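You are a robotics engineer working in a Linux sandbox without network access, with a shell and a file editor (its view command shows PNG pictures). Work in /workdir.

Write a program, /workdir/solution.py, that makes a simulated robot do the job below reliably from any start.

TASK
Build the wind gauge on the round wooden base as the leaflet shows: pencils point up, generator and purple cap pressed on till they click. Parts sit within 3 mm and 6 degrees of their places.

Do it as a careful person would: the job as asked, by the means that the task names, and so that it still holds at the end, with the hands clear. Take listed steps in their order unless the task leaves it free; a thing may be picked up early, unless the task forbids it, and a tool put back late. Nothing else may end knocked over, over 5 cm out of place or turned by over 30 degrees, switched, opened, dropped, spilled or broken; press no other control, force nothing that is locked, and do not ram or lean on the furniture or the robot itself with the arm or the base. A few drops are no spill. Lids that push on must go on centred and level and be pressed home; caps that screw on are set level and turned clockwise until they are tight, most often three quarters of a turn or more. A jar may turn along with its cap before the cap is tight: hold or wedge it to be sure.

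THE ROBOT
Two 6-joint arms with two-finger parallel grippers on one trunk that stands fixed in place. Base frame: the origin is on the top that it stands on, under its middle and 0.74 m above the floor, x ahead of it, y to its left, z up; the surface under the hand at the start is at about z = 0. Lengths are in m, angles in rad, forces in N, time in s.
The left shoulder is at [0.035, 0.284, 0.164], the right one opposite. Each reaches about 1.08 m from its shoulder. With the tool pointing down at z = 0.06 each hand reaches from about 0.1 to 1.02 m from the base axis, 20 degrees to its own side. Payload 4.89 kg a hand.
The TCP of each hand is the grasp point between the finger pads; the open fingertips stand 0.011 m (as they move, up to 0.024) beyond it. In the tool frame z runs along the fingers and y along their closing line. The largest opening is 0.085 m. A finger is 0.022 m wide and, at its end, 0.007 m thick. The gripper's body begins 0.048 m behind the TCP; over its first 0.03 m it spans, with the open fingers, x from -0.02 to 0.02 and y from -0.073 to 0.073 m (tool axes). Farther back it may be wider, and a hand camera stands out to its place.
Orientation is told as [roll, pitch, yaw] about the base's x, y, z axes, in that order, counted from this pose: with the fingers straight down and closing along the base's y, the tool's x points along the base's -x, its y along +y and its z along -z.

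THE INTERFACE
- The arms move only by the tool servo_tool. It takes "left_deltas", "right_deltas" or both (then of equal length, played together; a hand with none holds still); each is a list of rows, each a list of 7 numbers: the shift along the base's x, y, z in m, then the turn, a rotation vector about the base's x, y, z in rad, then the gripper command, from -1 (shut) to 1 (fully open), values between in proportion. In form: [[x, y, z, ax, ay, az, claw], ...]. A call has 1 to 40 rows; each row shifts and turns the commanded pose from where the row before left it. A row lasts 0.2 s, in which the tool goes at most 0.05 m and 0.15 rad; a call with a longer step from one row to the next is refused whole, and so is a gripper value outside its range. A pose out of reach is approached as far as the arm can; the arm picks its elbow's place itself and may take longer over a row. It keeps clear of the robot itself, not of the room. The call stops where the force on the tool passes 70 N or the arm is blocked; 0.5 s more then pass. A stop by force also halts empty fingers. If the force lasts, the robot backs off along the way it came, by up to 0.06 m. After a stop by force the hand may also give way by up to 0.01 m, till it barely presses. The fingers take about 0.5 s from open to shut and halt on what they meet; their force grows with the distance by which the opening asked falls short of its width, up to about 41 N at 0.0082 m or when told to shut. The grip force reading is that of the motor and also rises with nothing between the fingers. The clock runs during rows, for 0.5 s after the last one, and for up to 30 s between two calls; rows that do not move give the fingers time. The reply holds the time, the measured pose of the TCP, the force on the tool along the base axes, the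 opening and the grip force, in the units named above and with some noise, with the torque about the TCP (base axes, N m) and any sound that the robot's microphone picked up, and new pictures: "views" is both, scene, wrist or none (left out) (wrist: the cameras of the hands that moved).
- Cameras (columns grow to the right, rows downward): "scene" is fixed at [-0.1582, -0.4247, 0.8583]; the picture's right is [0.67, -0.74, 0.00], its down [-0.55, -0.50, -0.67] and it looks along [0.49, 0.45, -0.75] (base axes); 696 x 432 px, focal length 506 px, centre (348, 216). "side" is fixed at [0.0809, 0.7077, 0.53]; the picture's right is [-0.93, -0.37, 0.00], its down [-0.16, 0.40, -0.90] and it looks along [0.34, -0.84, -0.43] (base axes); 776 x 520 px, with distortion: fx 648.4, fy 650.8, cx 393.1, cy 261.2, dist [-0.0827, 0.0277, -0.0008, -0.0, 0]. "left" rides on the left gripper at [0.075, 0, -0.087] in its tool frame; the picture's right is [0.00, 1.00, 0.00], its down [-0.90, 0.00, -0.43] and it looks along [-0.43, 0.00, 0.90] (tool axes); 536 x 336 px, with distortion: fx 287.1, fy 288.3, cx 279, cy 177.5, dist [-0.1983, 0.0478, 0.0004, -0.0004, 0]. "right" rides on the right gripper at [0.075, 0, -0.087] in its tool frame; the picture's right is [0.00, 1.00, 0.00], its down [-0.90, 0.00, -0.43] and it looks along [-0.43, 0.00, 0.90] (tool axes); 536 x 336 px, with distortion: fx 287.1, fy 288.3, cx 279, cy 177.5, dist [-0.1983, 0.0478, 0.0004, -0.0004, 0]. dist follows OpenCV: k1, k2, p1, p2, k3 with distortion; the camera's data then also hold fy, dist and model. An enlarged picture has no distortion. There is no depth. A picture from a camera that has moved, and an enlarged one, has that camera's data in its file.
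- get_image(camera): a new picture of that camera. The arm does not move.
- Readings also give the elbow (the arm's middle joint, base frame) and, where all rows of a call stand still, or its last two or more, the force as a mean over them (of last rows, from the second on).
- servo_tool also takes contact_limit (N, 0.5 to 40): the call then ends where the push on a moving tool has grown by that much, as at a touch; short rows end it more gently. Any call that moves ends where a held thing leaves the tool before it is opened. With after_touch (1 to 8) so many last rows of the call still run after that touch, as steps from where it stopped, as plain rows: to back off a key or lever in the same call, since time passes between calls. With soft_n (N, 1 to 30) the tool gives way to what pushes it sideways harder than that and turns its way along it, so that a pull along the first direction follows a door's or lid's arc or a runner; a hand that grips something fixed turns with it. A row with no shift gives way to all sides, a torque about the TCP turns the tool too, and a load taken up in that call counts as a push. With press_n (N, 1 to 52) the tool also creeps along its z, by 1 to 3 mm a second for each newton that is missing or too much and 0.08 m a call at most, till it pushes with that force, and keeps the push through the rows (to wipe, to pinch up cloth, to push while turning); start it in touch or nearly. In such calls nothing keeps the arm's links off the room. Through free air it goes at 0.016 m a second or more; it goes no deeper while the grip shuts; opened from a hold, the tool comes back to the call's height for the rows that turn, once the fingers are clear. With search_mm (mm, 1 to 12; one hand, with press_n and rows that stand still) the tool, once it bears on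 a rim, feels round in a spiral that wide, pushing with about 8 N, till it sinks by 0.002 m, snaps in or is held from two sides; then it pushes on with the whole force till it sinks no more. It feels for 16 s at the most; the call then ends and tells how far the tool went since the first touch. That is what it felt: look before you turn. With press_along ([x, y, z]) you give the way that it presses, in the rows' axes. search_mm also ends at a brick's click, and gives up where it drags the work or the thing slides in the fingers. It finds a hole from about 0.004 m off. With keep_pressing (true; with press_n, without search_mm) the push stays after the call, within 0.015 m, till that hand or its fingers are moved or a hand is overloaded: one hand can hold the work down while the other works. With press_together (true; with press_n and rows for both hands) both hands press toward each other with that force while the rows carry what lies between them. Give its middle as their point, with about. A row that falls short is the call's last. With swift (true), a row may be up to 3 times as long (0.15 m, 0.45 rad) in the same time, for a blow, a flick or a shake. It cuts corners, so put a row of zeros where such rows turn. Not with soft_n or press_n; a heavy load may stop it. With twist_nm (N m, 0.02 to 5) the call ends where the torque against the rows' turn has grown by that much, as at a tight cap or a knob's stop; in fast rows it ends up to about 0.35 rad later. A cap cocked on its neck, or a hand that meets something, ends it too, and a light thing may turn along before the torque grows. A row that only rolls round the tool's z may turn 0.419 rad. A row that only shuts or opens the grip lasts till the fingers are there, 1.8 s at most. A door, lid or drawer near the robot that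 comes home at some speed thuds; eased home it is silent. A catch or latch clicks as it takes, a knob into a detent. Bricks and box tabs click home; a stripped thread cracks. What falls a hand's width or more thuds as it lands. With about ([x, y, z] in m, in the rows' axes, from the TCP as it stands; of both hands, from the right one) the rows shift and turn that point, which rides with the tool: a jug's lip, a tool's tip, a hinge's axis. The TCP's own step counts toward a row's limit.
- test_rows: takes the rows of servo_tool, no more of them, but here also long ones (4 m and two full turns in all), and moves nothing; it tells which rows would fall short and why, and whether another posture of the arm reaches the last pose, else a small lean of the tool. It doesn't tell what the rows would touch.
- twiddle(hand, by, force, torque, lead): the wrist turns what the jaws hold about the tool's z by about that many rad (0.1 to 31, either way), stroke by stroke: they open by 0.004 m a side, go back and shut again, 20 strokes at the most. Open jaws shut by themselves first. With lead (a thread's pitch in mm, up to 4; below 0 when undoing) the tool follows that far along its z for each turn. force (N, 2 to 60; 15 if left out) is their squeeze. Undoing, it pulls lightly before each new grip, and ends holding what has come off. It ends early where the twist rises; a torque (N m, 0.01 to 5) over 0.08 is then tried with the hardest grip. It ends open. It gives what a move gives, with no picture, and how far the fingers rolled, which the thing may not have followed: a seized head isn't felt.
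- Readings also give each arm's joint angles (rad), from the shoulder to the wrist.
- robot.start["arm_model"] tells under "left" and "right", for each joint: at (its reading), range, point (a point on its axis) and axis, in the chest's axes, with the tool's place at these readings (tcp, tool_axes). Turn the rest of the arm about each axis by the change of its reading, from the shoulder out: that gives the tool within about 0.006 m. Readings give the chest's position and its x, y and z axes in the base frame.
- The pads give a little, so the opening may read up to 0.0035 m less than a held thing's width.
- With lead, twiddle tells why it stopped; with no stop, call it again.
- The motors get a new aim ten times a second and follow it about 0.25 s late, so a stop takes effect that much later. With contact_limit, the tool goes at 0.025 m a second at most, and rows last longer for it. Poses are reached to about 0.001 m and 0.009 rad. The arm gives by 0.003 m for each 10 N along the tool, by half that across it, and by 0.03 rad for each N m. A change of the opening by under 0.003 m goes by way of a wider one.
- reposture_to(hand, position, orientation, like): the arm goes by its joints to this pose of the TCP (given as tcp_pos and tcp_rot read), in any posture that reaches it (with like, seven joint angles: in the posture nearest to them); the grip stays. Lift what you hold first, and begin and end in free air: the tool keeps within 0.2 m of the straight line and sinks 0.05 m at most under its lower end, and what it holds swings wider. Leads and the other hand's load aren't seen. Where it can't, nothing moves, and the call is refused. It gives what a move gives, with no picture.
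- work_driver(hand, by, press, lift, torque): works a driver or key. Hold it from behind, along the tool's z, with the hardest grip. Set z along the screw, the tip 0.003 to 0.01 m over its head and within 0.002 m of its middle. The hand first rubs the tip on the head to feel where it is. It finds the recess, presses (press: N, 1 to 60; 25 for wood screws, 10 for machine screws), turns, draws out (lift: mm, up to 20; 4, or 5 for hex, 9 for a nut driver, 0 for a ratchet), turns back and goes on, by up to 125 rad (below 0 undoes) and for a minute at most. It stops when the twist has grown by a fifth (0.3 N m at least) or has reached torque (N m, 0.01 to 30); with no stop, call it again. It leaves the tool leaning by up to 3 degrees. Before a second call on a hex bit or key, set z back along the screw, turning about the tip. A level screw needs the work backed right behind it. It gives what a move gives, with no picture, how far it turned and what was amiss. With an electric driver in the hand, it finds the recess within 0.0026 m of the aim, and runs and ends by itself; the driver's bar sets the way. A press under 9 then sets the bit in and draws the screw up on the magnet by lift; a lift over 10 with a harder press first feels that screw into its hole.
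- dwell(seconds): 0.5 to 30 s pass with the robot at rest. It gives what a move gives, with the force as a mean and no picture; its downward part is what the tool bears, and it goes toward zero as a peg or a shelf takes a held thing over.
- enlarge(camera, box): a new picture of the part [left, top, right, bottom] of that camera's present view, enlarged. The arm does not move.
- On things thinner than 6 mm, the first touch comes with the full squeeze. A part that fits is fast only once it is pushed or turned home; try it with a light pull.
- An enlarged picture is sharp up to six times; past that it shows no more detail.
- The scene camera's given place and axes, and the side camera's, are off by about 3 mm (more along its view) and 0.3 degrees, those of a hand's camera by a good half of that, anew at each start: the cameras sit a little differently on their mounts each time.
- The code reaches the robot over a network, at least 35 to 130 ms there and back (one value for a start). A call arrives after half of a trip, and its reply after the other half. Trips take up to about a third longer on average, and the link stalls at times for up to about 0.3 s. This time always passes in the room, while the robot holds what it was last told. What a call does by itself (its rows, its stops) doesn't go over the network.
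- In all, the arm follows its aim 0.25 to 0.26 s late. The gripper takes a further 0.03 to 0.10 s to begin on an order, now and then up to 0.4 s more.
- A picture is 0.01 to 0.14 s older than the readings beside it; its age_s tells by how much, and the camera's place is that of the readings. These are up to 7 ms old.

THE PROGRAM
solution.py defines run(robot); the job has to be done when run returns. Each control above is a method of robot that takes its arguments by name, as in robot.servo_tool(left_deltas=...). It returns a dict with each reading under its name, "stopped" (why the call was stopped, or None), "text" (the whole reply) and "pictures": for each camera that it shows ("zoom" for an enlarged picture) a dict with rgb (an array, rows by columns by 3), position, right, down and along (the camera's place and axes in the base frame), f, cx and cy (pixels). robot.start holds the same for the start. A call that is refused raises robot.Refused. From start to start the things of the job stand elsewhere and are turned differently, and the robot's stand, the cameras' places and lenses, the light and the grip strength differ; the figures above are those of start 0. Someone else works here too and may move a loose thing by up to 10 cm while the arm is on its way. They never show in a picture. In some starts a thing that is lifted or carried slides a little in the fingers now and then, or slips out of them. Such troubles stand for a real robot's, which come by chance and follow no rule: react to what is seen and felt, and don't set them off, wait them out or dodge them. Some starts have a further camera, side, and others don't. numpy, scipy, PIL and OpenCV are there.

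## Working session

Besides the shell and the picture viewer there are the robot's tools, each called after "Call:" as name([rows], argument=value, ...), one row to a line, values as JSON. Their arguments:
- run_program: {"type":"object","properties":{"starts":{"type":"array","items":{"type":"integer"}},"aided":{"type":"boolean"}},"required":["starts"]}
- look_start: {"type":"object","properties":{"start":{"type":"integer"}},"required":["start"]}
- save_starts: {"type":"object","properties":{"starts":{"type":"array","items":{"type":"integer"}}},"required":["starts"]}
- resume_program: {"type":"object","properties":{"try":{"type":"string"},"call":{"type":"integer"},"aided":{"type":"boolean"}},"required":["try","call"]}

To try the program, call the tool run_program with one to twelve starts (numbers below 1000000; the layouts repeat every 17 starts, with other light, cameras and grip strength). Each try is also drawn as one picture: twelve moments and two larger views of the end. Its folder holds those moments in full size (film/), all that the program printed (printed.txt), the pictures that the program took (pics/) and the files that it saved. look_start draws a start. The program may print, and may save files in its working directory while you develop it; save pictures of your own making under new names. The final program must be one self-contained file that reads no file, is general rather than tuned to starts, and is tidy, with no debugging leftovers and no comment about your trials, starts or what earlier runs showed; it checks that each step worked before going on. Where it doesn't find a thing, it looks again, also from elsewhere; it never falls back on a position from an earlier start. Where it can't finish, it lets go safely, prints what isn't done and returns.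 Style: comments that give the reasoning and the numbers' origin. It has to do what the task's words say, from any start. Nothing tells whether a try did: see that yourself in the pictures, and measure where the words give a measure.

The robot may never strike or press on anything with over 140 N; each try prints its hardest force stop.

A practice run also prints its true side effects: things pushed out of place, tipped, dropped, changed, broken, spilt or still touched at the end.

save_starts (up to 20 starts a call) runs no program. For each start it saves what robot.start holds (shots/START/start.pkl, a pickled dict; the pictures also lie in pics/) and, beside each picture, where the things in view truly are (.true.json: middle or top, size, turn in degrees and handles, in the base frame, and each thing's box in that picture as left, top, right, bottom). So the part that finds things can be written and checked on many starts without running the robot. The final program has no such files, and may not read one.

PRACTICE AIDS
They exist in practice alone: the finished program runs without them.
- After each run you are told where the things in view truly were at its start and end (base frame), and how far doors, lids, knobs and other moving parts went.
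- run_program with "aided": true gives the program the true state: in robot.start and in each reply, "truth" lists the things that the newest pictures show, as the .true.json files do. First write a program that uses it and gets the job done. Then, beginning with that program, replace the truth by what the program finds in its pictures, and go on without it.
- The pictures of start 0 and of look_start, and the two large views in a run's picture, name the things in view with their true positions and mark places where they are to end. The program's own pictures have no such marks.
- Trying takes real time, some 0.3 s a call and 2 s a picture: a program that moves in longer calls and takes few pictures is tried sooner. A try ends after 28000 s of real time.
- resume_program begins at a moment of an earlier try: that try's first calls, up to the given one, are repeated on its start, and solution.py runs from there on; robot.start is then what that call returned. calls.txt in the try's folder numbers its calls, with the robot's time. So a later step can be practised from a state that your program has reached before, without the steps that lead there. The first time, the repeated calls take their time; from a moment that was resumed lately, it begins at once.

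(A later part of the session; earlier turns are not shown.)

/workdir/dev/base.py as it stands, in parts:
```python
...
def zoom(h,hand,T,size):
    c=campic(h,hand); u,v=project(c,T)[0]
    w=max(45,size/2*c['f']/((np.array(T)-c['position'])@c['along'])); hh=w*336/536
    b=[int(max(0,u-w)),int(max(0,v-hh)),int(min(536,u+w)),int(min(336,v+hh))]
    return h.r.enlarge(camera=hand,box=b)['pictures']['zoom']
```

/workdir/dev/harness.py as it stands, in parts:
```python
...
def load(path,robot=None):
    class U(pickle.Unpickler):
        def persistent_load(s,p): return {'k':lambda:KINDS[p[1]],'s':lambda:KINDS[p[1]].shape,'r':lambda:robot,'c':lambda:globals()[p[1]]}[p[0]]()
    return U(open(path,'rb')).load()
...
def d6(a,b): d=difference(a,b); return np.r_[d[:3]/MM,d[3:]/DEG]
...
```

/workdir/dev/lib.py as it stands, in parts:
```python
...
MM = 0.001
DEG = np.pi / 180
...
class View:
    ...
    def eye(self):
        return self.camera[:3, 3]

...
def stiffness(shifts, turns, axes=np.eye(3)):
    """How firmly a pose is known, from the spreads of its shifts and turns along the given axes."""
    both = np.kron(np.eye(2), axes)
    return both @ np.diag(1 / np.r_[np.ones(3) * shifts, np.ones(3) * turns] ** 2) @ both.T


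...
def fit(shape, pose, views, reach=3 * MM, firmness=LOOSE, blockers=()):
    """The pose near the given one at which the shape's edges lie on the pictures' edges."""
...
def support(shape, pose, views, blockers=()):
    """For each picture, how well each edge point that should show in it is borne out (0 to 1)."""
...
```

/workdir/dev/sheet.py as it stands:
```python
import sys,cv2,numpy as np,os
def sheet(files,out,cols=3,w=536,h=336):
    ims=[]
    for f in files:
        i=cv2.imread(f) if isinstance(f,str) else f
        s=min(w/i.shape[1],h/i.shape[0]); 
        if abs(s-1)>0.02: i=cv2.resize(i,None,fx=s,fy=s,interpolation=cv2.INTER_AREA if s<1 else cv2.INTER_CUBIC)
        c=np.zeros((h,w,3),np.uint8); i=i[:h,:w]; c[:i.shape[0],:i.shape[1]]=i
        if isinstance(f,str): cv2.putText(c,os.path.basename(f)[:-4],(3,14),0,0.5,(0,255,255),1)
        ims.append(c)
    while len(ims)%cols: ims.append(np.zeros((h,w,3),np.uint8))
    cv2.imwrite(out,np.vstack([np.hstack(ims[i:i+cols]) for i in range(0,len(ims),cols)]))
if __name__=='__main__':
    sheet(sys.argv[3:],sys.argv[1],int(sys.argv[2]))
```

Call:
resume_program(try="019_start3", call=155, aided=true)

```text
start 3: the program crashed; ended at 297 s after 1 calls; force stops 0; side effects: gauge leg is still touched; picture: runs/020_start3/film.png
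truly, at the start (base frame, m): half pencil middle [0.27, 0.07, 0.056], turned -90.0 degrees; spacer sleeve middle [0.431, -0.06, 0.032], turned 160.0 degrees; half pencil middle [0.325, 0.07, 0.056], turned -70.0 degrees; spacer sleeve middle [0.422, -0.159, 0.032], turned 46.0 degrees; half pencil middle [0.38, 0.07, 0.056], turned -50.0 degrees; spacer sleeve middle [0.276, 0.2, 0.032], turned 1.0 degrees; tower deck middle [0.334, 0.213, 0.022], turned -90.0 degrees; rotor hub middle [0.185, -0.186, 0.016], turned 96.0 degrees; wind scoop middle [0.458, 0.105, 0.019], turned 99.0 degrees; wind scoop middle [0.2, -0.105, 0.015], turned 10.0 degrees; wind scoop middle [0.31, -0.2, 0.019], turned 50.0 degrees; wind scoop middle [0.25, -0.26, 0.019], turned -157.0 degrees; locking disc middle [0.177, -0.301, 0.004], turned -176.0 degrees; small generator middle [0.448, -0.198, 0.043], turned 165.0 degrees; spindle cap middle [0.312, -0.283, 0.02], turned -85.0 degrees; wind gauge leaflet middle [0.588, 0.008, 0.133], turned -92.0 degrees
truly, at the end (base frame, m): half pencil middle [0.27, 0.07, 0.056], turned -90.0 degrees; spacer sleeve middle [0.431, -0.06, 0.032], turned 160.0 degrees; half pencil middle [0.329, -0.003, 0.068], turned -49.0 degrees; spacer sleeve middle [0.422, -0.159, 0.032], turned 46.0 degrees; half pencil middle [0.372, -0.046, 0.068], turned -62.0 degrees; spacer sleeve middle [0.276, 0.2, 0.032], turned 1.0 degrees; tower deck middle [0.334, 0.213, 0.022], turned -90.0 degrees; rotor hub middle [0.185, -0.186, 0.016], turned 96.0 degrees; wind scoop middle [0.458, 0.105, 0.019], turned 99.0 degrees; wind scoop middle [0.2, -0.105, 0.015], turned 10.0 degrees; wind scoop middle [0.31, -0.2, 0.019], turned 50.0 degrees; wind scoop middle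 [0.25, -0.26, 0.019], turned -157.0 degrees; locking disc middle [0.177, -0.301, 0.004], turned -176.0 degrees; small generator middle [0.448, -0.198, 0.043], turned 165.0 degrees; spindle cap middle [0.312, -0.283, 0.02], turned -85.0 degrees; tower base middle [0.336, -0.045, 0.028], turned -90.0 degrees
Traceback (most recent call last):
  File "solution.py", line 7, in run
    see('before')
    ~~~^^^^^^^^^^
  File "solution.py", line 5, in see
    print(tag,r['time'],r['right_tcp_pos'],[(t['centre'],t.get('size')) for t in r['truth'] if t['name']=='half pencil' and t['centre'][1]<0.03])
              ~^^^^^^^^
KeyError: 'time'
```

```bash
cd /workdir && cat > solution.py <<'EOF'
import numpy as np
def run(robot):
    print(robot.start['right_tcp_pos'],robot.start['right_tcp_rot'],robot.start['right_opening'],robot.start['right_wrist_torque'])
    for c,box in (('left',[150,40,420,210]),('right',[130,60,430,336])):
        r=robot.enlarge(camera=c,box=box)
        print([t for t in r['truth'] if t['name']=='half pencil' and t['centre'][1]<0.03])
EOF
```

```text
(no output)
```

Call:
resume_program(try="019_start3", call=155, aided=true)

```text
start 3: the program ran to its end; ended at 297 s after 2 calls; force stops 0; side effects: gauge leg is still touched; picture: runs/021_start3/film.png
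truly, at the start (base frame, m): half pencil middle [0.27, 0.07, 0.056], turned -90.0 degrees; spacer sleeve middle [0.431, -0.06, 0.032], turned 160.0 degrees; half pencil middle [0.325, 0.07, 0.056], turned -70.0 degrees; spacer sleeve middle [0.422, -0.159, 0.032], turned 46.0 degrees; half pencil middle [0.38, 0.07, 0.056], turned -50.0 degrees; spacer sleeve middle [0.276, 0.2, 0.032], turned 1.0 degrees; tower deck middle [0.334, 0.213, 0.022], turned -90.0 degrees; rotor hub middle [0.185, -0.186, 0.016], turned 96.0 degrees; wind scoop middle [0.458, 0.105, 0.019], turned 99.0 degrees; wind scoop middle [0.2, -0.105, 0.015], turned 10.0 degrees; wind scoop middle [0.31, -0.2, 0.019], turned 50.0 degrees; wind scoop middle [0.25, -0.26, 0.019], turned -157.0 degrees; locking disc middle [0.177, -0.301, 0.004], turned -176.0 degrees; small generator middle [0.448, -0.198, 0.043], turned 165.0 degrees; spindle cap middle [0.312, -0.283, 0.02], turned -85.0 degrees; wind gauge leaflet middle [0.588, 0.008, 0.133], turned -92.0 degrees
truly, at the end (base frame, m): half pencil middle [0.27, 0.07, 0.056], turned -90.0 degrees; spacer sleeve middle [0.431, -0.06, 0.032], turned 160.0 degrees; half pencil middle [0.329, -0.003, 0.068], turned -49.0 degrees; spacer sleeve middle [0.422, -0.159, 0.032], turned 46.0 degrees; half pencil middle [0.372, -0.046, 0.068], turned -62.0 degrees; spacer sleeve middle [0.276, 0.2, 0.032], turned 1.0 degrees; tower deck middle [0.334, 0.213, 0.022], turned -90.0 degrees; rotor hub middle [0.185, -0.186, 0.016], turned 96.0 degrees; wind scoop middle [0.458, 0.105, 0.019], turned 99.0 degrees; wind scoop middle [0.2, -0.105, 0.015], turned 10.0 degrees; wind scoop middle [0.31, -0.2, 0.019], turned 50.0 degrees; wind scoop middle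 [0.25, -0.26, 0.019], turned -157.0 degrees; locking disc middle [0.177, -0.301, 0.004], turned -176.0 degrees; small generator middle [0.448, -0.198, 0.043], turned 165.0 degrees; spindle cap middle [0.312, -0.283, 0.02], turned -85.0 degrees; tower base middle [0.336, -0.045, 0.028], turned -90.0 degrees
[0.3187, -0.0127, 0.0938] [0.002, 0.014, 0.77] 0.0069 [0.06, -0.05, -0.02]
[{'name': 'half pencil', 'centre': [0.329, -0.003, 0.068], 'size': [0.007, 0.008, 0.088], 'yaw': -49.0, 'tilt': 8, 'foot_top_z': [0.024, 0.112]}, {'name': 'half pencil', 'centre': [0.372, -0.045, 0.068], 'size': [0.007, 0.008, 0.088], 'yaw': -62.0, 'tilt': 0, 'foot_top_z': [0.024, 0.112]}]
[{'name': 'half pencil', 'centre': [0.329, -0.003, 0.068], 'size': [0.007, 0.008, 0.088], 'yaw': -49.0, 'tilt': 8, 'foot_top_z': [0.024, 0.112]}, {'name': 'half pencil', 'centre': [0.372, -0.046, 0.068], 'size': [0.007, 0.008, 0.088], 'yaw': -62.0, 'tilt': 0, 'foot_top_z': [0.024, 0.112]}]
```

```bash
cd /workdir && ls runs/021_start3/pics; python - <<'EOF'
import cv2,glob,numpy as np
ims=[cv2.imread(f) for f in sorted(glob.glob('/workdir/runs/021_start3/pics/*zoom.png'))]
cv2.imwrite('/tmp/o.png',np.hstack([cv2.resize(i,(700,434)) for i in ims]))
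EOF
grep -h -E "slip|left the tool" runs/019_*/log.txt | cut -c1-150 | head
```

```text
188_zoom.json
188_zoom.png
189_zoom.json
189_zoom.png
   #269 t516.1 l 10r d[-57.64 -16.66  82.16] c-1.00 {} -> [406.2 -34.5 176.2] F[-0.4, 0.3, -0.7] op0.0 stopped in row 7 (left hand): the held thing le
      TEXT ['stopped in row 7 (left hand): the held thing left the tool; the commanded pose is now the measured one'] ['stopped in row 7 (left hand)']
  SETBACK the sleeve slipped out of the left hand
```

View /tmp/o.png

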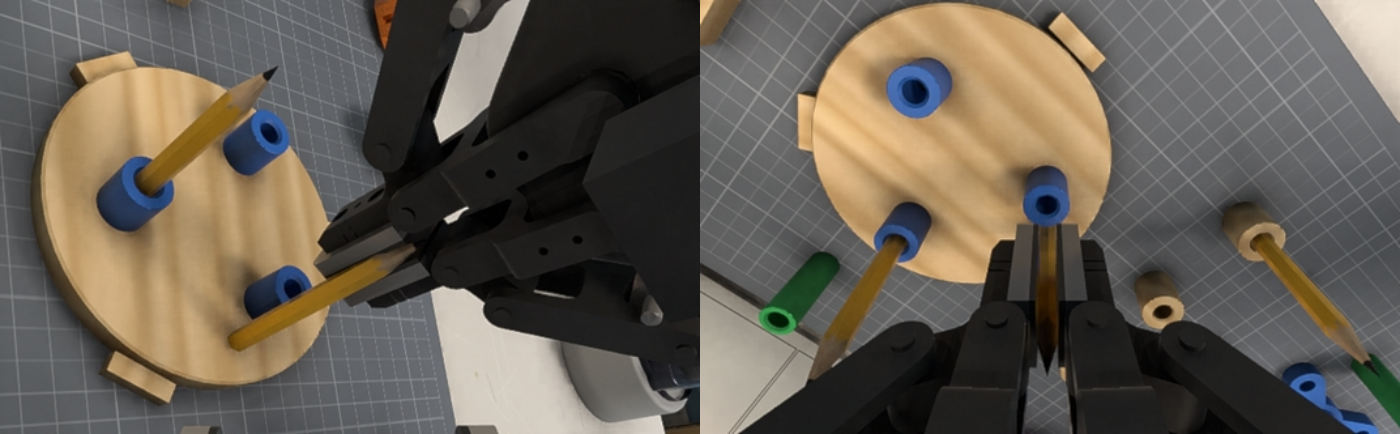

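```bash
cd /workdir && dev/lg 019_0 '===== pencil 1' 'fit112' all | grep -v TEXT | head -24; cat > dev/e_1.py <<'EOF'
from ld import *
np.set_printoptions(precision=2,suppress=True,linewidth=200)
class R: pass
r=R(); b,r.start=load('runs/019_start0/ck_85.pkl',r)
print({h:d6(np.eye(4),e) for h,e in b.rig.mount_errors.items()})
for f in sorted(glob.glob('runs/019_start0/fit*.pkl'))[:40]:
    kind,p0,p1,views,a,k,bl=load(f)
    out=[]
    for v in views:
        q=fit(kind.shape,p1,[v],3*MM,stiffness(3*MM,0.3*DEG),bl); d=(q[:3,3]-p1[:3,3])@v.camera[:3,:3]*1000
        out.append(f'{v.hand[0]} {d[:2]} {support(kind.shape,p1,[v],bl)[0].mean():.2f}>{support(kind.shape,q,[v],bl)[0].mean():.2f}')
    print(f.split('/')[-1][:-4],*out,sep=' | ')
EOF
dev/py dev/e_1.py
```

```text
===== pencil 1 call 85 pics 43 real 263 in calls 176
 > scan
 > scan
 > inspect
   #86 t180.5 l 27r d[  -3.89 -176.12  -89.23] c0.04 {} -> [427.   98.2 124.5] F[0.39, 0.15, -0.25] op44.0 
   rec088_56_yellow at[382.64  73.6   56.02] tilt2 ev61 like[0.8] err4.5 t0.7
   #90 t186.4 l 13r d[ 58.22 187.8  167.22] c0.04 {} -> [487.8 285.7 291.6] F[-0.07, -0.13, 0.02] op44.0 
   #91 t190.8 r 19r d[ -20.31  374.2  -121.52] c0.04 {} -> [427.9  45.3 123.4] F[0.15, -0.02, 0.19] op44.1 
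   rec093_57_yellow at[380.27  69.4   55.6 ] tilt1 ev127 like[0.86 0.74] err0.8 t2.2
 plan 0.4 0.6s
     right w7 lean1 az-135 tip[ 0.  0. 46.] gap4 so0.04 c0.2+0.1
     right w7 lean0 az-150 tip[ 0.  0. 46.] gap4 so0.04 c0.2+0.1
 > pick
   #95 t198.9 r 18r d[-47.5   23.58  -1.24] c0.04 {} -> [380.1  69.5 124.8] F[-0.1, -0.4, -0.27] op44.1 
   fit097_58_pencil moved[ 0.02 -0.06  0.09 -0.06 -0.03 -0.  ] at[380.21  69.75  11.7 ] tilt0.5 sc[0.17 0.91 0.79]
  SETBACK the pencil has been moved
 > free_hands
   #98 t201.3 r 3r d[ 0.  0. 20.] c0.04 {'soft_n': 30} -> [380.1  69.4 145. ] F[-0.1, 0.7, 0.4] op44.1 
 > scan
 > scan
 > inspect
   #99 t204.5 r 10r d[-114.18  -93.97  146.72] c0.04 {} -> [266.9 -23.7 295.3] F[-0.18, -0.29, 0.16] op44.1 
   #100 t207.7 l 13r d[ -61.87 -188.93 -166.65] c0.04 {} -> [424.4  96.4 125.5] F[-0.14, 0.01, 0.29] op44.0 
   rec102_59_yellow at[382.48  73.86  55.67] tilt2 ev62 like[0.8] err4.6 t0.7
{'left': array([-0.61,  0.02, -4.03,  0.05,  0.25, -0.28]), 'right': array([ 1.11, -0.11, -3.13,  0.17, -0.05, -0.32])}
fit097_58_pencil | r [0.77 0.39] 0.17>0.90 | r [-0.45  0.09] 0.91>0.92 | l [ 0.63 -0.26] 0.79>0.80
fit1012_245_generator | l [0. 0.] nan>nan | r [0.07 0.15] 0.32>0.30
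fit1012_246_cap | l [0.05 0.04] 0.97>0.97 | r [-0.13 -0.45] 0.84>0.91
fit112_61_pencil | r [0.31 0.1 ] 0.35>0.89 | r [-0.44  0.01] 0.90>0.92 | l [0.62 0.1 ] 0.79>0.79
fit127_64_pencil | r [0.25 0.57] 0.32>0.88 | r [-0.05 -0.12] 0.92>0.91 | l [0.56 0.25] 0.79>0.84
fit142_67_pencil | r [0.08 0.27] 0.53>0.88 | r [-0.1  -0.12] 0.93>0.92 | l [ 0.71 -0.2 ] 0.77>0.81
fit153_68_pencil | r [0.14 0.07] 0.82>0.81 | l [-0.52 -0.8 ] 0.77>0.84
fit153_69_base | r [-0.16 -0.  ] 0.86>0.89 | l [0.04 0.1 ] 0.73>0.75
fit166_70_base | l [0.06 0.  ] 0.79>0.81 | r [-0.16 -0.03] 0.87>0.90
fit166_71_pencil | l [ 0.36 -1.59] 0.85>0.93 | r [-0.07  0.27] 0.83>0.90
fit190_80_pencil | r [ 0.16 -0.63] 0.76>0.89 | l [ 1.9  -1.03] 0.78>0.93 | r [-0.44 -0.1 ] 0.90>0.90
fit201_81_pencil | r [ 0.34 -0.07] 0.77>0.88 | l [-0.56 -2.08] 0.71>0.85
fit201_82_base | r [ 0.04 -0.03] 0.90>0.90 | l [ 0.   -0.07] 0.79>0.78
fit212_83_base | l [ 0.12 -0.04] 0.83>0.83 | r [-0.14  0.02] 0.87>0.88
fit212_84_pencil | l [-0.28  1.6 ] 0.87>0.92 | r [-0.1  -0.71] 0.85>0.87
fit225_88_pencil | r [0.07 1.13] 0.82>0.93 | r [1.2  0.15] 0.76>0.86 | l [-1.3   0.51] 0.88>0.91
fit236_89_pencil | r [0.34 0.22] 0.85>0.87 | l [-0.43  0.3 ] 0.94>0.99
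fit236_90_base | r [0.05 0.06] 0.85>0.87 | l [-0.05 -0.09] 0.76>0.77
fit250_91_base | l [-0.25 -0.85] 0.82>0.89 | r [ 0.02 -0.01] 0.86>0.89
fit250_92_pencil | l [-1.08  1.74] 0.87>0.93 | r [-0.03  1.29] 0.74>0.96
fit263_95_sleeve | l [ 0.16 -0.05] 0.87>0.93 | l [0.1  0.23] 0.84>0.96 | r [ 0.02 -0.28] 0.86>0.93
fit284_99_sleeve | l [0.15 0.26] 0.79>0.89 | l [-0.14 -0.13] 0.89>0.95 | l [-0.17 -0.06] 0.93>0.96
fit295_100_sleeve | l [0.16 0.39] 0.79>0.85 | r [-0.27 -0.24] 0.78>0.84
fit295_101_pencil | l [0.06 0.17] 0.82>0.81 | r [-0.17  0.27] 0.86>0.88
fit307_102_pencil | l [-0.17  0.12] 0.83>0.84 | r [-0.04  0.36] 0.80>0.84
fit307_103_sleeve | l [0.11 0.04] 0.90>0.90 | r [-0.12  0.03] 0.92>0.93
fit321_106_sleeve | r [0.38 0.1 ] 0.61>0.92 | l [ 0.1  -0.11] 0.89>0.95 | r [0.02 0.04] 0.95>0.95
fit334_107_sleeve | r [0.14 0.12] 0.84>0.87 | l [-0.26  0.05] 0.75>0.83
fit334_108_pencil | r [ 0.12 -0.37] 0.83>0.95 | l [-0.16  0.7 ] 0.90>0.92
fit345_109_pencil | l [-0.13  0.37] 0.83>0.83 | r [-0.07 -0.33] 0.83>0.86
fit345_110_sleeve | l [ 0.14 -0.09] 0.92>0.93 | r [-0.01  0.01] 0.93>0.93
fit357_113_sleeve | r [-0.    0.18] 0.90>0.92 | r [0.06 0.07] 0.93>0.95 | l [-0.08 -0.08] 0.84>0.90
fit368_114_sleeve | r [0.2  0.19] 0.84>0.88 | l [-0.09 -0.9 ] 0.62>0.77
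fit368_115_pencil | r [0.03 0.29] 0.87>0.90 | l [-0.25 -1.18] 0.88>0.91
fit380_116_pencil | l [-0.23 -0.5 ] 0.86>0.90 | r [0.07 0.29] 0.83>0.93
fit380_117_sleeve | l [-0.13 -0.14] 0.92>0.94 | r [ 0.12 -0.01] 0.93>0.96
fit393_120_deck | l [-0.02  0.22] 0.76>0.81 | l [0.2  0.02] 0.82>0.85 | r [ 0.08 -0.01] 0.82>0.83
fit405_121_deck | l [ 0.09 -0.02] 0.80>0.81 | r [-0.01  0.02] 0.84>0.85
fit405_122_base | l [-0.36 -0.01] 0.79>0.89 | r [ 0.04 -0.06] 0.83>0.82
fit414_123_base | l [-0.18  0.  ] 0.83>0.86 | r [ 0.06 -0.2 ] 0.77>0.78/workdir/dev/e_1.py:11: RuntimeWarning: Mean of empty slice.
  out.append(f'{v.hand[0]} {d[:2]} {support(kind.shape,p1,[v],bl)[0].mean():.2f}>{support(kind.shape,q,[v],bl)[0].mean():.2f}')
numpy/_core/_methods.py:144: RuntimeWarning: invalid value encountered in scalar divide
  ret = ret.dtype.type(ret / rcount)
```

```bash
cd /workdir && dev/lg 019_0 '===== hub' 'zzz' | grep -v -E "rec.*(metal|black)|plan|TEXT" | grep -v -E "rec.*white.*ev-?[0-9][0-9]? " | cut -c1-150 | head -120
```

```text
===== hub call 450 pics 144 real 1134 in calls 948
   rec453_132_orange at[ 442.27 -253.31   20.82] tilt0 ev278 like[0.8] err0.4 t0.7
   rec460_139_orange at[ 442.28 -253.13   20.47] tilt0 ev525 like[0.8  0.75] err0.6 t2.1
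     left w36 lean0 az98 tip[0.  0.  2.5] gap4 so0.04 c0.2+0.1
     left w36 lean0 az91 tip[0.  0.  2.5] gap4 so0.06 c0.3+0.1
   fit464_140_hub moved[ 0.11 -0.04 -0.06 -0.15  0.13  0.14] at[ 442.4  -253.19   11.91] tilt0.3 sc[0.83 0.83 0.68]
   fit475_141_hub moved[0.31 0.14 0.48 0.26 0.12 0.14] at[336.6  -44.76 169.68] tilt0.4 sc[0.82 0.83]
   fit475_142_generator moved[-0.3   0.35 -0.49 -0.42 -0.04  0.  ] at[336.13 -44.94  91.59] tilt0.3 sc[0.69 0.78]
   fit485_143_generator moved[-0.21 -0.05  0.48  0.05 -0.08  0.  ] at[335.92 -44.98  92.07] tilt0.2 sc[0.73 0.62]
   fit485_144_hub moved[-0.01 -0.07  0.26  0.17  0.02  0.08] at[336.13 -44.7  119.94] tilt0.1 sc[0.85 0.85]
  CHECK hub [0.22 0.16 0.37 0.27 0.09 0.22]
===== scoop 1 call 485 pics 155 real 1219 in calls 1023
   rec488_145_red at[ 240.81 -290.47   18.68] tilt90 ev212 like[0.81] err0.6 t1.3
   rec494_149_red at[ 241.02 -290.46   18.94] tilt92 ev397 like[0.75 0.8 ] err0.5 t3.5
     left w34 lean19 az160 tip[51.02 -4.06  0.9 ] gap4 so0.04 c0.3+1.7
     left w34 lean46 az119 tip[51.02 -4.06  0.9 ] gap4 so0.1 c0.3+1.7
     right w4 lean47 az-43 tip[23.03  0.    0.59] gap4 so0.1 c0.4+0.2
     right w4 lean15 az-89 tip[23.03  0.    0.59] gap4 so0.04 c0.4+0.2
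   fit499_150_scoop moved[ 0.08 -0.08  0.01  0.24 -0.31  0.35] at[ 213.63 -267.97   17.24] tilt92.4 sc[0.71 0.76 0.77]
   fit508_151_scoop moved[ 0.92  0.76 -0.47  0.27 -0.92 -0.07] at[380.33 243.25  93.94] tilt56.3 sc[0.65 0.86]
   fit521_152_scoop moved[-0.4   0.37 -0.38 -0.67 -1.64  0.38] at[335.94 -52.15 158.02] tilt1.6 sc[0.79 0.76]
   fit521_153_hub moved[-0.6   0.28 -0.45 -0.2   0.26 -0.34] at[335.53 -44.43 119.5 ] tilt0.4 sc[0.86 0.82]
   fit533_154_hub moved[-0.14  0.18  0.14  0.91 -0.24  0.73] at[335.39 -44.25 119.64] tilt0.7 sc[0.79 0.82]
   fit533_155_scoop moved[-0.13 -0.11 -2.9   0.02 -0.06  0.63] at[335.68 -52.68 126.23] tilt0.2 sc[0.64 0.87]
  SETBACK the scoop sits 2.8 mm and 0.7 degrees off
   rec537_156_red at[334.15 -88.34 126.59] tilt3 ev112 like[0.82] err2.6 t1.2
   rec542_157_red at[331.54 -88.39 127.67] tilt4 ev270 like[0.83 0.75] err0.7 t2.6
     left w4 lean18 az91 tip[23.12  0.    0.96] gap4 so0.04 c0.3+0.2
     left w4 lean16 az91 tip[23.12  0.    0.96] gap4 so0.04 c0.4+0.2
   fit547_158_scoop moved[ 0.09  0.01  0.03 -0.12  0.41  0.12] at[335.53 -53.05 129.65] tilt3.7 sc[0.68 0.81 0.77]
   fit559_159_scoop moved[ 0.36 -0.08  0.76  1.2   1.25  0.06] at[336.61 -53.68 158.06] tilt2.0 sc[0.79 0.72]
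   fit559_160_hub moved[ 0.55 -0.56 -0.1  -0.51 -0.08  0.43] at[335.95 -44.82 119.54] tilt0.2 sc[0.8  0.82]
   fit570_161_hub moved[ 0.34 -0.09  0.16  1.06 -0.2   0.48] at[336.28 -44.91 119.71] tilt1.3 sc[0.78 0.77]
   fit570_162_scoop moved[ 0.24  0.45 -5.17 -1.61 -0.15 -0.48] at[336.79 -53.22 124.39] tilt1.0 sc[0.77 0.6 ]
  SETBACK the scoop sits 3.7 mm and 2.4 degrees off
   rec574_163_red at[334.78 -88.85 123.95] tilt2 ev46 like[0.56] err3.6 t1.2
   rec579_164_red at[332.15 -88.69 125.89] tilt1 ev170 like[0.78 0.47] err1.6 t2.7
     left w4 lean16 az94 tip[23.49  0.    2.34] gap4 so0.04 c0.2+0.3
     left w4 lean16 az92 tip[23.49  0.    2.34] gap4 so0.04 c0.4+0.3
   fit584_165_scoop moved[ 0.12 -0.05  0.2   0.19 -0.01 -0.11] at[334.78 -53.24 126.93] tilt1.5 sc[0.48 0.78 0.47]
   fit596_166_scoop moved[ 0.36  0.07  3.97  4.17  1.18 -0.33] at[337.09 -54.44 161.26] tilt5.3 sc[0.71 0.74]
   fit596_167_hub moved[-1.73 -0.4   0.2  -1.07  0.08  3.22] at[334.55 -45.31 119.91] tilt0.2 sc[0.77 0.78]
   fit608_168_hub moved[-0.14  0.28  0.09  1.61  0.    0.73] at[334.41 -45.03 120.  ] tilt1.8 sc[0.79 0.76]
   fit608_169_scoop moved[-0.13  0.03 -0.05  5.27  1.14  0.57] at[335.12 -53.72 130.36] tilt5.7 sc[0.87 0.79]
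  CHECK scoop 1 [-0.17 -0.12  0.63  3.74  1.21 -0.23]
===== scoop 2 call 608 pics 185 real 1565 in calls 1333
  SETBACK the left arm fell short of its goal: out of reach
   rec614_170_white at[ 212.46 -120.62   15.49] tilt89 ev187 like[0.83] err0.8 t1.2
   rec620_174_white at[ 212.75 -120.62   15.46] tilt88 ev399 like[0.8  0.79] err0.7 t3.7
     left w34 lean44 az157 tip[50.25  2.67 -2.73] gap4 so0.09 c0.9+2.0
     left w34 lean55 az120 tip[50.25  2.67 -2.73] gap4 so0.04 c3.3+2.0
   fit625_175_scoop moved[ 0.1   0.   -0.    0.14  0.02  0.01] at[ 178.24 -123.14    7.55] tilt88.4 sc[0.84 0.82 0.76]
   fit636_176_scoop moved[-0.89 -0.5  -3.94  2.34 -2.9   1.47] at[341.21 -45.71 154.63] tilt4.9 sc[0.63 0.79]
   fit636_177_hub moved[-0.18  0.13 -0.4   0.02 -0.16 -0.32] at[334.23 -44.9  119.59] tilt1.9 sc[0.71 0.8 ]
   fit649_178_hub moved[-1.29 -0.16 -0.   -0.41  1.05 -0.27] at[332.94 -45.06 119.59] tilt1.7 sc[0.69 0.77]
   fit649_179_scoop moved[-0.36  0.44 -0.67  3.53  3.52 -0.96] at[341.75 -43.81 128.99] tilt6.2 sc[0.63 0.87]
  CHECK scoop 2 [ 0.41  0.71 -0.5   3.58  2.81 -0.49]
===== scoop 3 call 649 pics 195 real 1688 in calls 1444
   rec652_180_white at[ 458.74 -154.2    19.89] tilt91 ev153 like[0.68] err2.1 t1.3
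   rec657_181_white at[ 457.86 -155.48   18.49] tilt90 ev466 like[0.81 0.86] err0.7 t3.8
     right w34 lean6 az-73 tip[55.78 -5.9  -0.83] gap4 so0.04 c0.2+2.0
     right w34 lean45 az-65 tip[55.78 -5.9  -0.83] gap4 so0.1 c0.2+2.0
     left w4 lean46 az122 tip[23.03  0.    0.59] gap4 so0.1 c0.3+0.2
     left w4 lean13 az96 tip[23.03  0.    0.59] gap4 so0.04 c0.3+0.2
   fit663_182_scoop moved[ 0.   -0.07  0.    0.01  0.56  0.32] at[ 456.16 -191.08   17.  ] tilt90.8 sc[0.71 0.81 0.83]
   fit672_183_scoop moved[-1.43 -0.9  -0.2  -0.49  2.49  0.2 ] at[403.97 177.86 100.93] tilt53.9 sc[0.87 0.75]
   fit686_184_scoop moved[0.56 0.39 0.06 0.74 0.92 0.36] at[333.43 -37.69 157.91] tilt2.9 sc[0.86 0.77]
   fit686_185_hub moved[ 0.34 -0.07 -0.01  0.27  0.38  0.13] at[333.28 -45.13 119.59] tilt2.1 sc[0.77 0.78]
   fit698_186_hub moved[ 0.31 -0.97  0.03 -1.29  0.56 -0.2 ] at[333.59 -46.11 119.61] tilt1.8 sc[0.76 0.74]
   fit698_187_scoop moved[-0.15  0.26 -1.21 -1.97  0.45  0.01] at[333.44 -37.78 128.04] tilt1.7 sc[0.82 0.55]
  CHECK scoop 3 [ 0.33  0.14 -1.66 -0.99 -0.15  0.46]
===== scoop 4 call 698 pics 206 real 1849 in calls 1593
   rec702_188_white at[ 152.11 -294.17    6.04] tilt90 ev157 like[0.72] err1.0 t1.1
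   rec706_189_white at[ 152.02 -294.      6.46] tilt90 ev368 like[0.82 0.72] err0.5 t4.0
     left w34 lean20 az19 tip[51.02 -4.06  0.9 ] gap4 so0.04 c0.4+1.7
     left w34 lean46 az-61 tip[51.02 -4.06  0.9 ] gap4 so0.1 c0.4+1.7
     right w4 lean47 az137 tip[23.03  0.    0.59] gap4 so0.1 c0.4+0.2
     right w4 lean13 az5 tip[23.03  0.    0.59] gap4 so0.04 c0.4+0.2
   fit712_190_scoop moved[ 0.05 -0.12  0.08 -0.09 -0.03 -0.07] at[ 116.51 -294.8     4.97] tilt90.0 sc[0.75 0.82 0.72]
   fit722_191_scoop moved[ 1.48  0.33  0.06 -0.88 -0.81 -1.21] at[380.86 243.08  96.07] tilt56.1 sc[0.73 0.91]
   fit734_192_scoop moved[ 0.15 -0.29 -1.07 -0.17  0.3   1.64] at[326.35 -47.41 157.65] tilt2.1 sc[0.72 0.68]
   fit734_193_hub moved[-0.1  -0.06 -0.38 -0.77  0.22 -0.7 ] at[333.48 -46.17 119.24] tilt2.0 sc[0.67 0.75]
   fit746_194_hub moved[ 0.1  -0.02 -0.42 -0.06 -0.73 -1.56] at[333.58 -46.19 118.82] tilt1.3 sc[0.68 0.81]
   fit746_195_scoop moved[ 0.3   0.15 -3.55  0.11 -0.16 -1.31] at[325.45 -46.71 125.02] tilt1.7 sc[0.58 0.87]
  SETBACK the scoop sits 3.7 mm and 0.8 degrees off
   rec755_197_white at[289.84 -42.91 127.4 ] tilt1 ev158 like[0.73 0.48] err1.3 t3.4
     left w4 lean15 az-175 tip[23.49  0.    2.34] gap4 so0.04 c0.2+0.3
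     left w4 lean14 az-177 tip[23.49  0.    2.34] gap4 so0.04 c0.3+0.3
   fit760_198_scoop moved[ 0.07 -1.25  2.42  0.2  -2.66 -1.49] at[325.48 -45.72 129.51] tilt2.3 sc[0.84 0.75 0.64]
   fit774_199_scoop moved[-0.28  0.63 -0.02 -1.21 -0.04  0.44] at[325.13 -45.01 156.86] tilt2.1 sc[0.81 0.66]
   fit774_200_hub moved[-0.12  0.74  0.82  0.42  0.61  0.94] at[333.47 -45.45 119.64] tilt1.9 sc[0.72 0.74]
   fit786_201_hub moved[ 0.47 -0.56  0.08  0.04 -1.14  2.58] at[333.93 -46.   119.73] tilt0.7 sc[0.69 0.69]
   fit786_202_scoop moved[ 0.26 -0.87 -7.21 -1.7   4.11  1.5 ] at[325.75 -47.47 121.52] tilt6.1 sc[0.83 0.55]
  SETBACK the scoop sits 5.2 mm and 5.5 degrees off
   rec794_204_white at[289.81 -46.3  125.52] tilt7 ev105 like[0.62 0.41] err2.5 t3.1
     left w4 lean8 az-174 tip[23.03  0.    0.59] gap4 so0.04 c0.2+0.2
     left w4 lean14 az-173 tip[23.03  0.    0.59] gap4 so0.04 c0.4+0.2
   fit799_205_scoop moved[-0.12  0.83 -0.67 -0.15  0.76  0.8 ] at[325.03 -47.11 120.89] tilt7.4 sc[0.71 0.6  0.45]
   fit810_206_scoop moved[ 0.37  0.59  1.45 -1.55 -1.77  0.26] at[326.58 -46.63 159.3 ] tilt1.9 sc[0.87 0.4 ]
  SETBACK the scoop does not show in the fingers
   rec827_208_white at[ 249.27 -302.61   22.07] tilt24 ev270 like[0.85 0.48] err0.5 t3.6
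     left w4 lean24 az121 tip[23.03  0.    0.59] gap4 so0.04 c0.4+0.2
     left w4 lean14 az-173 tip[23.03  0.    0.59] gap4 so0.04 c0.4+0.2
   fit832_209_scoop moved[ 0.13  0.03 -0.02  0.2  -0.37 -0.  ] at[ 260.45 -336.31   19.37] tilt23.6 sc[0.71 0.84 0.77]
   fit843_210_scoop moved[-0.66  0.39 -0.14 -1.42  0.94  0.41] at[325.89 -45.94 157.57] tilt1.9 sc[0.88 0.66]
   fit843_211_hub moved[-0.15  0.58 -0.14  0.29  1.13  0.73] at[333.78 -45.42 119.59] tilt1.9 sc[0.61 0.76]
   fit855_212_hub moved[ 0.56  0.23 -0.01 -0.1  -1.26 -1.26] at[334.35 -45.19 119.58] tilt0.7 sc[0.74 0.66]
   fit855_213_scoop moved[ 0.57  0.   -1.66 -0.8  -1.85 -0.99] at[326.19 -46.25 127.5 ] tilt0.5 sc[0.81 0.57]
  SETBACK the scoop sits 2.8 mm and 1.2 degrees off
   rec858_214_white at[290.92 -46.02 128.02] tilt3 ev128 like[0.9] err0.1 t1.3
   rec863_215_white at[290.57 -45.78 128.29] tilt3 ev282 like[0.79 0.88] err0.6 t2.8
     left w4 lean18 az-173 tip[23.06  0.    0.71] gap4 so0.04 c0.2+0.2
     left w4 lean14 az-174 tip[23.06  0.    0.71] gap4 so0.04 c0.4+0.2
   fit868_216_scoop moved[ 0.06 -0.02  0.01 -0.7   0.07 -0.25] at[326.18 -46.71 130.03] tilt2.7 sc[0.81 0.73 0.89]
   fit879_217_scoop moved[-0.1   0.6  -0.16 -1.39  0.07  0.35] at[326.77 -45.3  157.81] tilt1.1 sc[0.89 0.66]
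   fit879_218_hub moved[ 0.17  0.19 -0.26  0.07  0.14  0.32] at[334.51 -45.   119.32] tilt0.8 sc[0.72 0.76]
   fit889_219_hub moved[ 0.4  -0.41  0.04  0.09 -0.55  1.73] at[334.92 -45.4  119.35] tilt0.4 sc[0.76 0.71]
   fit889_220_scoop moved[ 0.13 -0.04 -2.56 -1.63 -0.75  0.75] at[326.71 -46.92 126.65] tilt1.3 sc[0.86 0.53]
  SETBACK the scoop sits 2.7 mm and 1.9 degrees off
   rec892_221_white at[291.38 -47.05 127.96] tilt3 ev134 like[0.91] err0.4 t1.1
```

```bash
cd /workdir && dev/lg 019_0 '===== disc' 'zzz' | grep -v -E "plan|TEXT" | grep -v -E "rec.*(white|metal).*ev-?[0-9][0-9]? " | cut -c1-150 | head -30; dev/lg 019_0 '===== cap' 'zzz' all | sed -n '/> insert/,/let_go/p' | cut -c1-160;  dev/lg 019_14 '===== deck' 'SETBACK' | grep -E "blue|deck"; grep -h -B3 "out of reach" runs/019_*/log.txt | grep -E "TEXT" | cut -c1-330 | head -5
```

```text
===== disc call 926 pics 260 real 2397 in calls 2090
   rec930_228_black at[ 120.54 -212.96    4.15] tilt1 ev125 like[0.94] err0.6 t0.4
   rec934_229_black at[ 120.38 -212.82    4.45] tilt1 ev179 like[0.29 0.92] err0.6 t1.2
  SETBACK the disc is not where it was seen
   rec938_232_black at[ 119.6  -213.36    3.02] tilt1 ev96 like[0.91] err1.1 t0.3
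   rec941_233_black at[ 120.16 -213.17    3.53] tilt0 ev112 like[0.91] err0.5 t0.4
   rec946_234_black at[ 120.34 -212.93    3.92] tilt1 ev235 like[0.95 0.88] err0.4 t1.3
     left w34 lean1 az118 tip[-0.    0.    6.39] gap4 so0.04 c0.2+1.3
     left w34 lean0 az136 tip[-0.    0.    6.39] gap4 so0.04 c0.2+1.3
   fit950_235_disc moved[ 0.17 -0.08  0.06 -0.35 -0.4   0.  ] at[ 120.47 -212.99   -0.02] tilt0.3 sc[0.83 0.89 0.87]
   fit961_236_disc moved[ 0.2   0.16  0.16 -0.06 -0.75  0.01] at[336.02 -43.87 177.04] tilt179.1 sc[0.83 0.91]
   fit961_237_generator moved[-0.3  -0.39 -0.18  0.41 -0.34  0.  ] at[335.62 -45.37  91.89] tilt0.4 sc[ nan 0.75]
   fit974_238_generator moved[-0.02  0.29  0.14 -0.36  0.07 -0.  ] at[335.6  -45.08  92.04] tilt0.4 sc[0.69 0.51]
   fit974_239_disc moved[-0.29 -0.05  0.55 -0.93  0.57 -0.  ] at[335.43 -44.71 145.2 ] tilt179.6 sc[0.87 0.86]
  CHECK disc [ 0.05  0.15  0.66 -0.2   0.46 -0.  ]
===== cap call 974 pics 274 real 2507 in calls 2180
   rec977_240_purple at[ 314.14 -269.72   17.93] tilt178 ev55 like[0.74] err2.1 t0.3
   rec982_241_purple at[ 313.95 -269.6    19.47] tilt0 ev93 like[0.85 0.91] err0.7 t1.0
     left w16 lean0 az164 tip[-4.   0.   2.5] gap4 so0.04 c0.2+0.6
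     left w16 lean0 az136 tip[-4.   0.   2.5] gap4 so0.04 c0.1+0.6
   fit987_242_cap moved[ 0.01 -0.12  0.07 -0.45  0.17  0.  ] at[ 313.94 -269.74   12.04] tilt0.7 sc[0.83 0.86 0.91]
   fit998_243_cap moved[ 0.71 -0.49  0.44 -5.2  -3.14 -0.04] at[336.06 -45.4  169.41] tilt6.4 sc[0.93 0.81]
   fit998_244_generator moved[ 0.06  0.08 -0.18 -0.02  0.03 -0.  ] at[335.66 -44.99  91.85] tilt0.4 sc[0.7  0.58]
   fit1012_245_generator moved[ 0.08  0.04  0.   -0.    0.01 -0.  ] at[335.74 -44.95  91.85] tilt0.3 sc[nan nan]
   fit1012_246_cap moved[-0.59 -0.01  0.03 -0.84  0.17 -0.01] at[335.63 -45.23 145.71] tilt1.7 sc[0.97 0.84]
  CHECK cap [ 0.14 -0.47  1.35 -1.33 -0.34 -0.01]
Traceback (most recent call last):
===== deck call 368 pics 121 real 961 in calls 803
   rec372_103_blue at[320.8  354.76  22.35] tilt0 ev310 like[0.83] err0.6 t1.1
   rec377_104_blue at[320.62 370.97  21.92] tilt0 ev635 like[0.83 0.81] err0.3 t4.2
   fit382_105_deck moved[-0.    0.   -0.01  0.    0.   -0.01] at[325.14 363.2   11.89] tilt0.2 sc[0.12 0.83 0.81]
  SETBACK the deck has been moved
      TEXT ['left hand out of reach, approached as far as the arm can: row 17 (row 17: the arm would meet the other arm; short by 0.004 m and 0.052 rad)'] []
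      TEXT ['left hand out of reach, approached as far as the arm can: row 9 (row 9: the arm would meet the other arm; short by 0.02 m and 0.07 rad)'] []
```

```bash
cd /workdir; wc -l src/*.py dev/*.py; cat dev/build.sh; ls runs | tail -30
```

```text
   111 src/10_head.py
   192 src/20_shapes.py
   148 src/30_parts.py
   161 src/40_arms.py
   332 src/45_vision.py
   186 src/46_finding.py
   143 src/48_room.py
   326 src/50_rig.py
   271 src/55_grips.py
   226 src/60_eyes.py
   278 src/70_work.py
    21 dev/aid.py
     6 dev/anlog.py
    46 dev/base.py
    46 dev/dimfit.py
    12 dev/e_1.py
    32 dev/e_col.py
    28 dev/e_id.py
    14 dev/e_log.py
    11 dev/e_p2.py
    24 dev/e_p3.py
    17 dev/e_plan.py
    12 dev/e_rec.py
    18 dev/e_st.py
     8 dev/e_v1.py
     5 dev/e_v2.py
    10 dev/e_v3.py
     8 dev/e_v4.py
    86 dev/harness.py
    22 dev/ld.py
  2374 dev/lib.py
    28 dev/makers.py
    29 dev/meas.py
    12 dev/pics.py
    14 dev/sheet.py
    19 dev/t_aid.py
    33 dev/t_collect.py
    48 dev/t_ctl.py
    22 dev/t_full.py
    25 dev/t_probe.py
    26 dev/t_survey.py
    10 dev/t_survey2.py
  5440 total
#!/bin/bash
# usage: build.sh [dev tail]  -> solution.py ; also lib.py (importable)
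cd /workdir; cat src/*.py > dev/lib.py
if [ -n "$1" ]; then cat src/*.py "$@" > solution.py; else cat src/*.py > solution.py; fi
016_start15
016_start16
016_start2
016_start4
016_start5
016_start6
016_start7
016_start8
017_start0
017_start9
018_start1
018_start10
018_start11
018_start13
018_start15
018_start16
018_start2
018_start3
018_start4
018_start5
018_start6
018_start8
019_start0
019_start14
019_start3
019_start6
019_start7
019_start9
020_start3
021_start3
```

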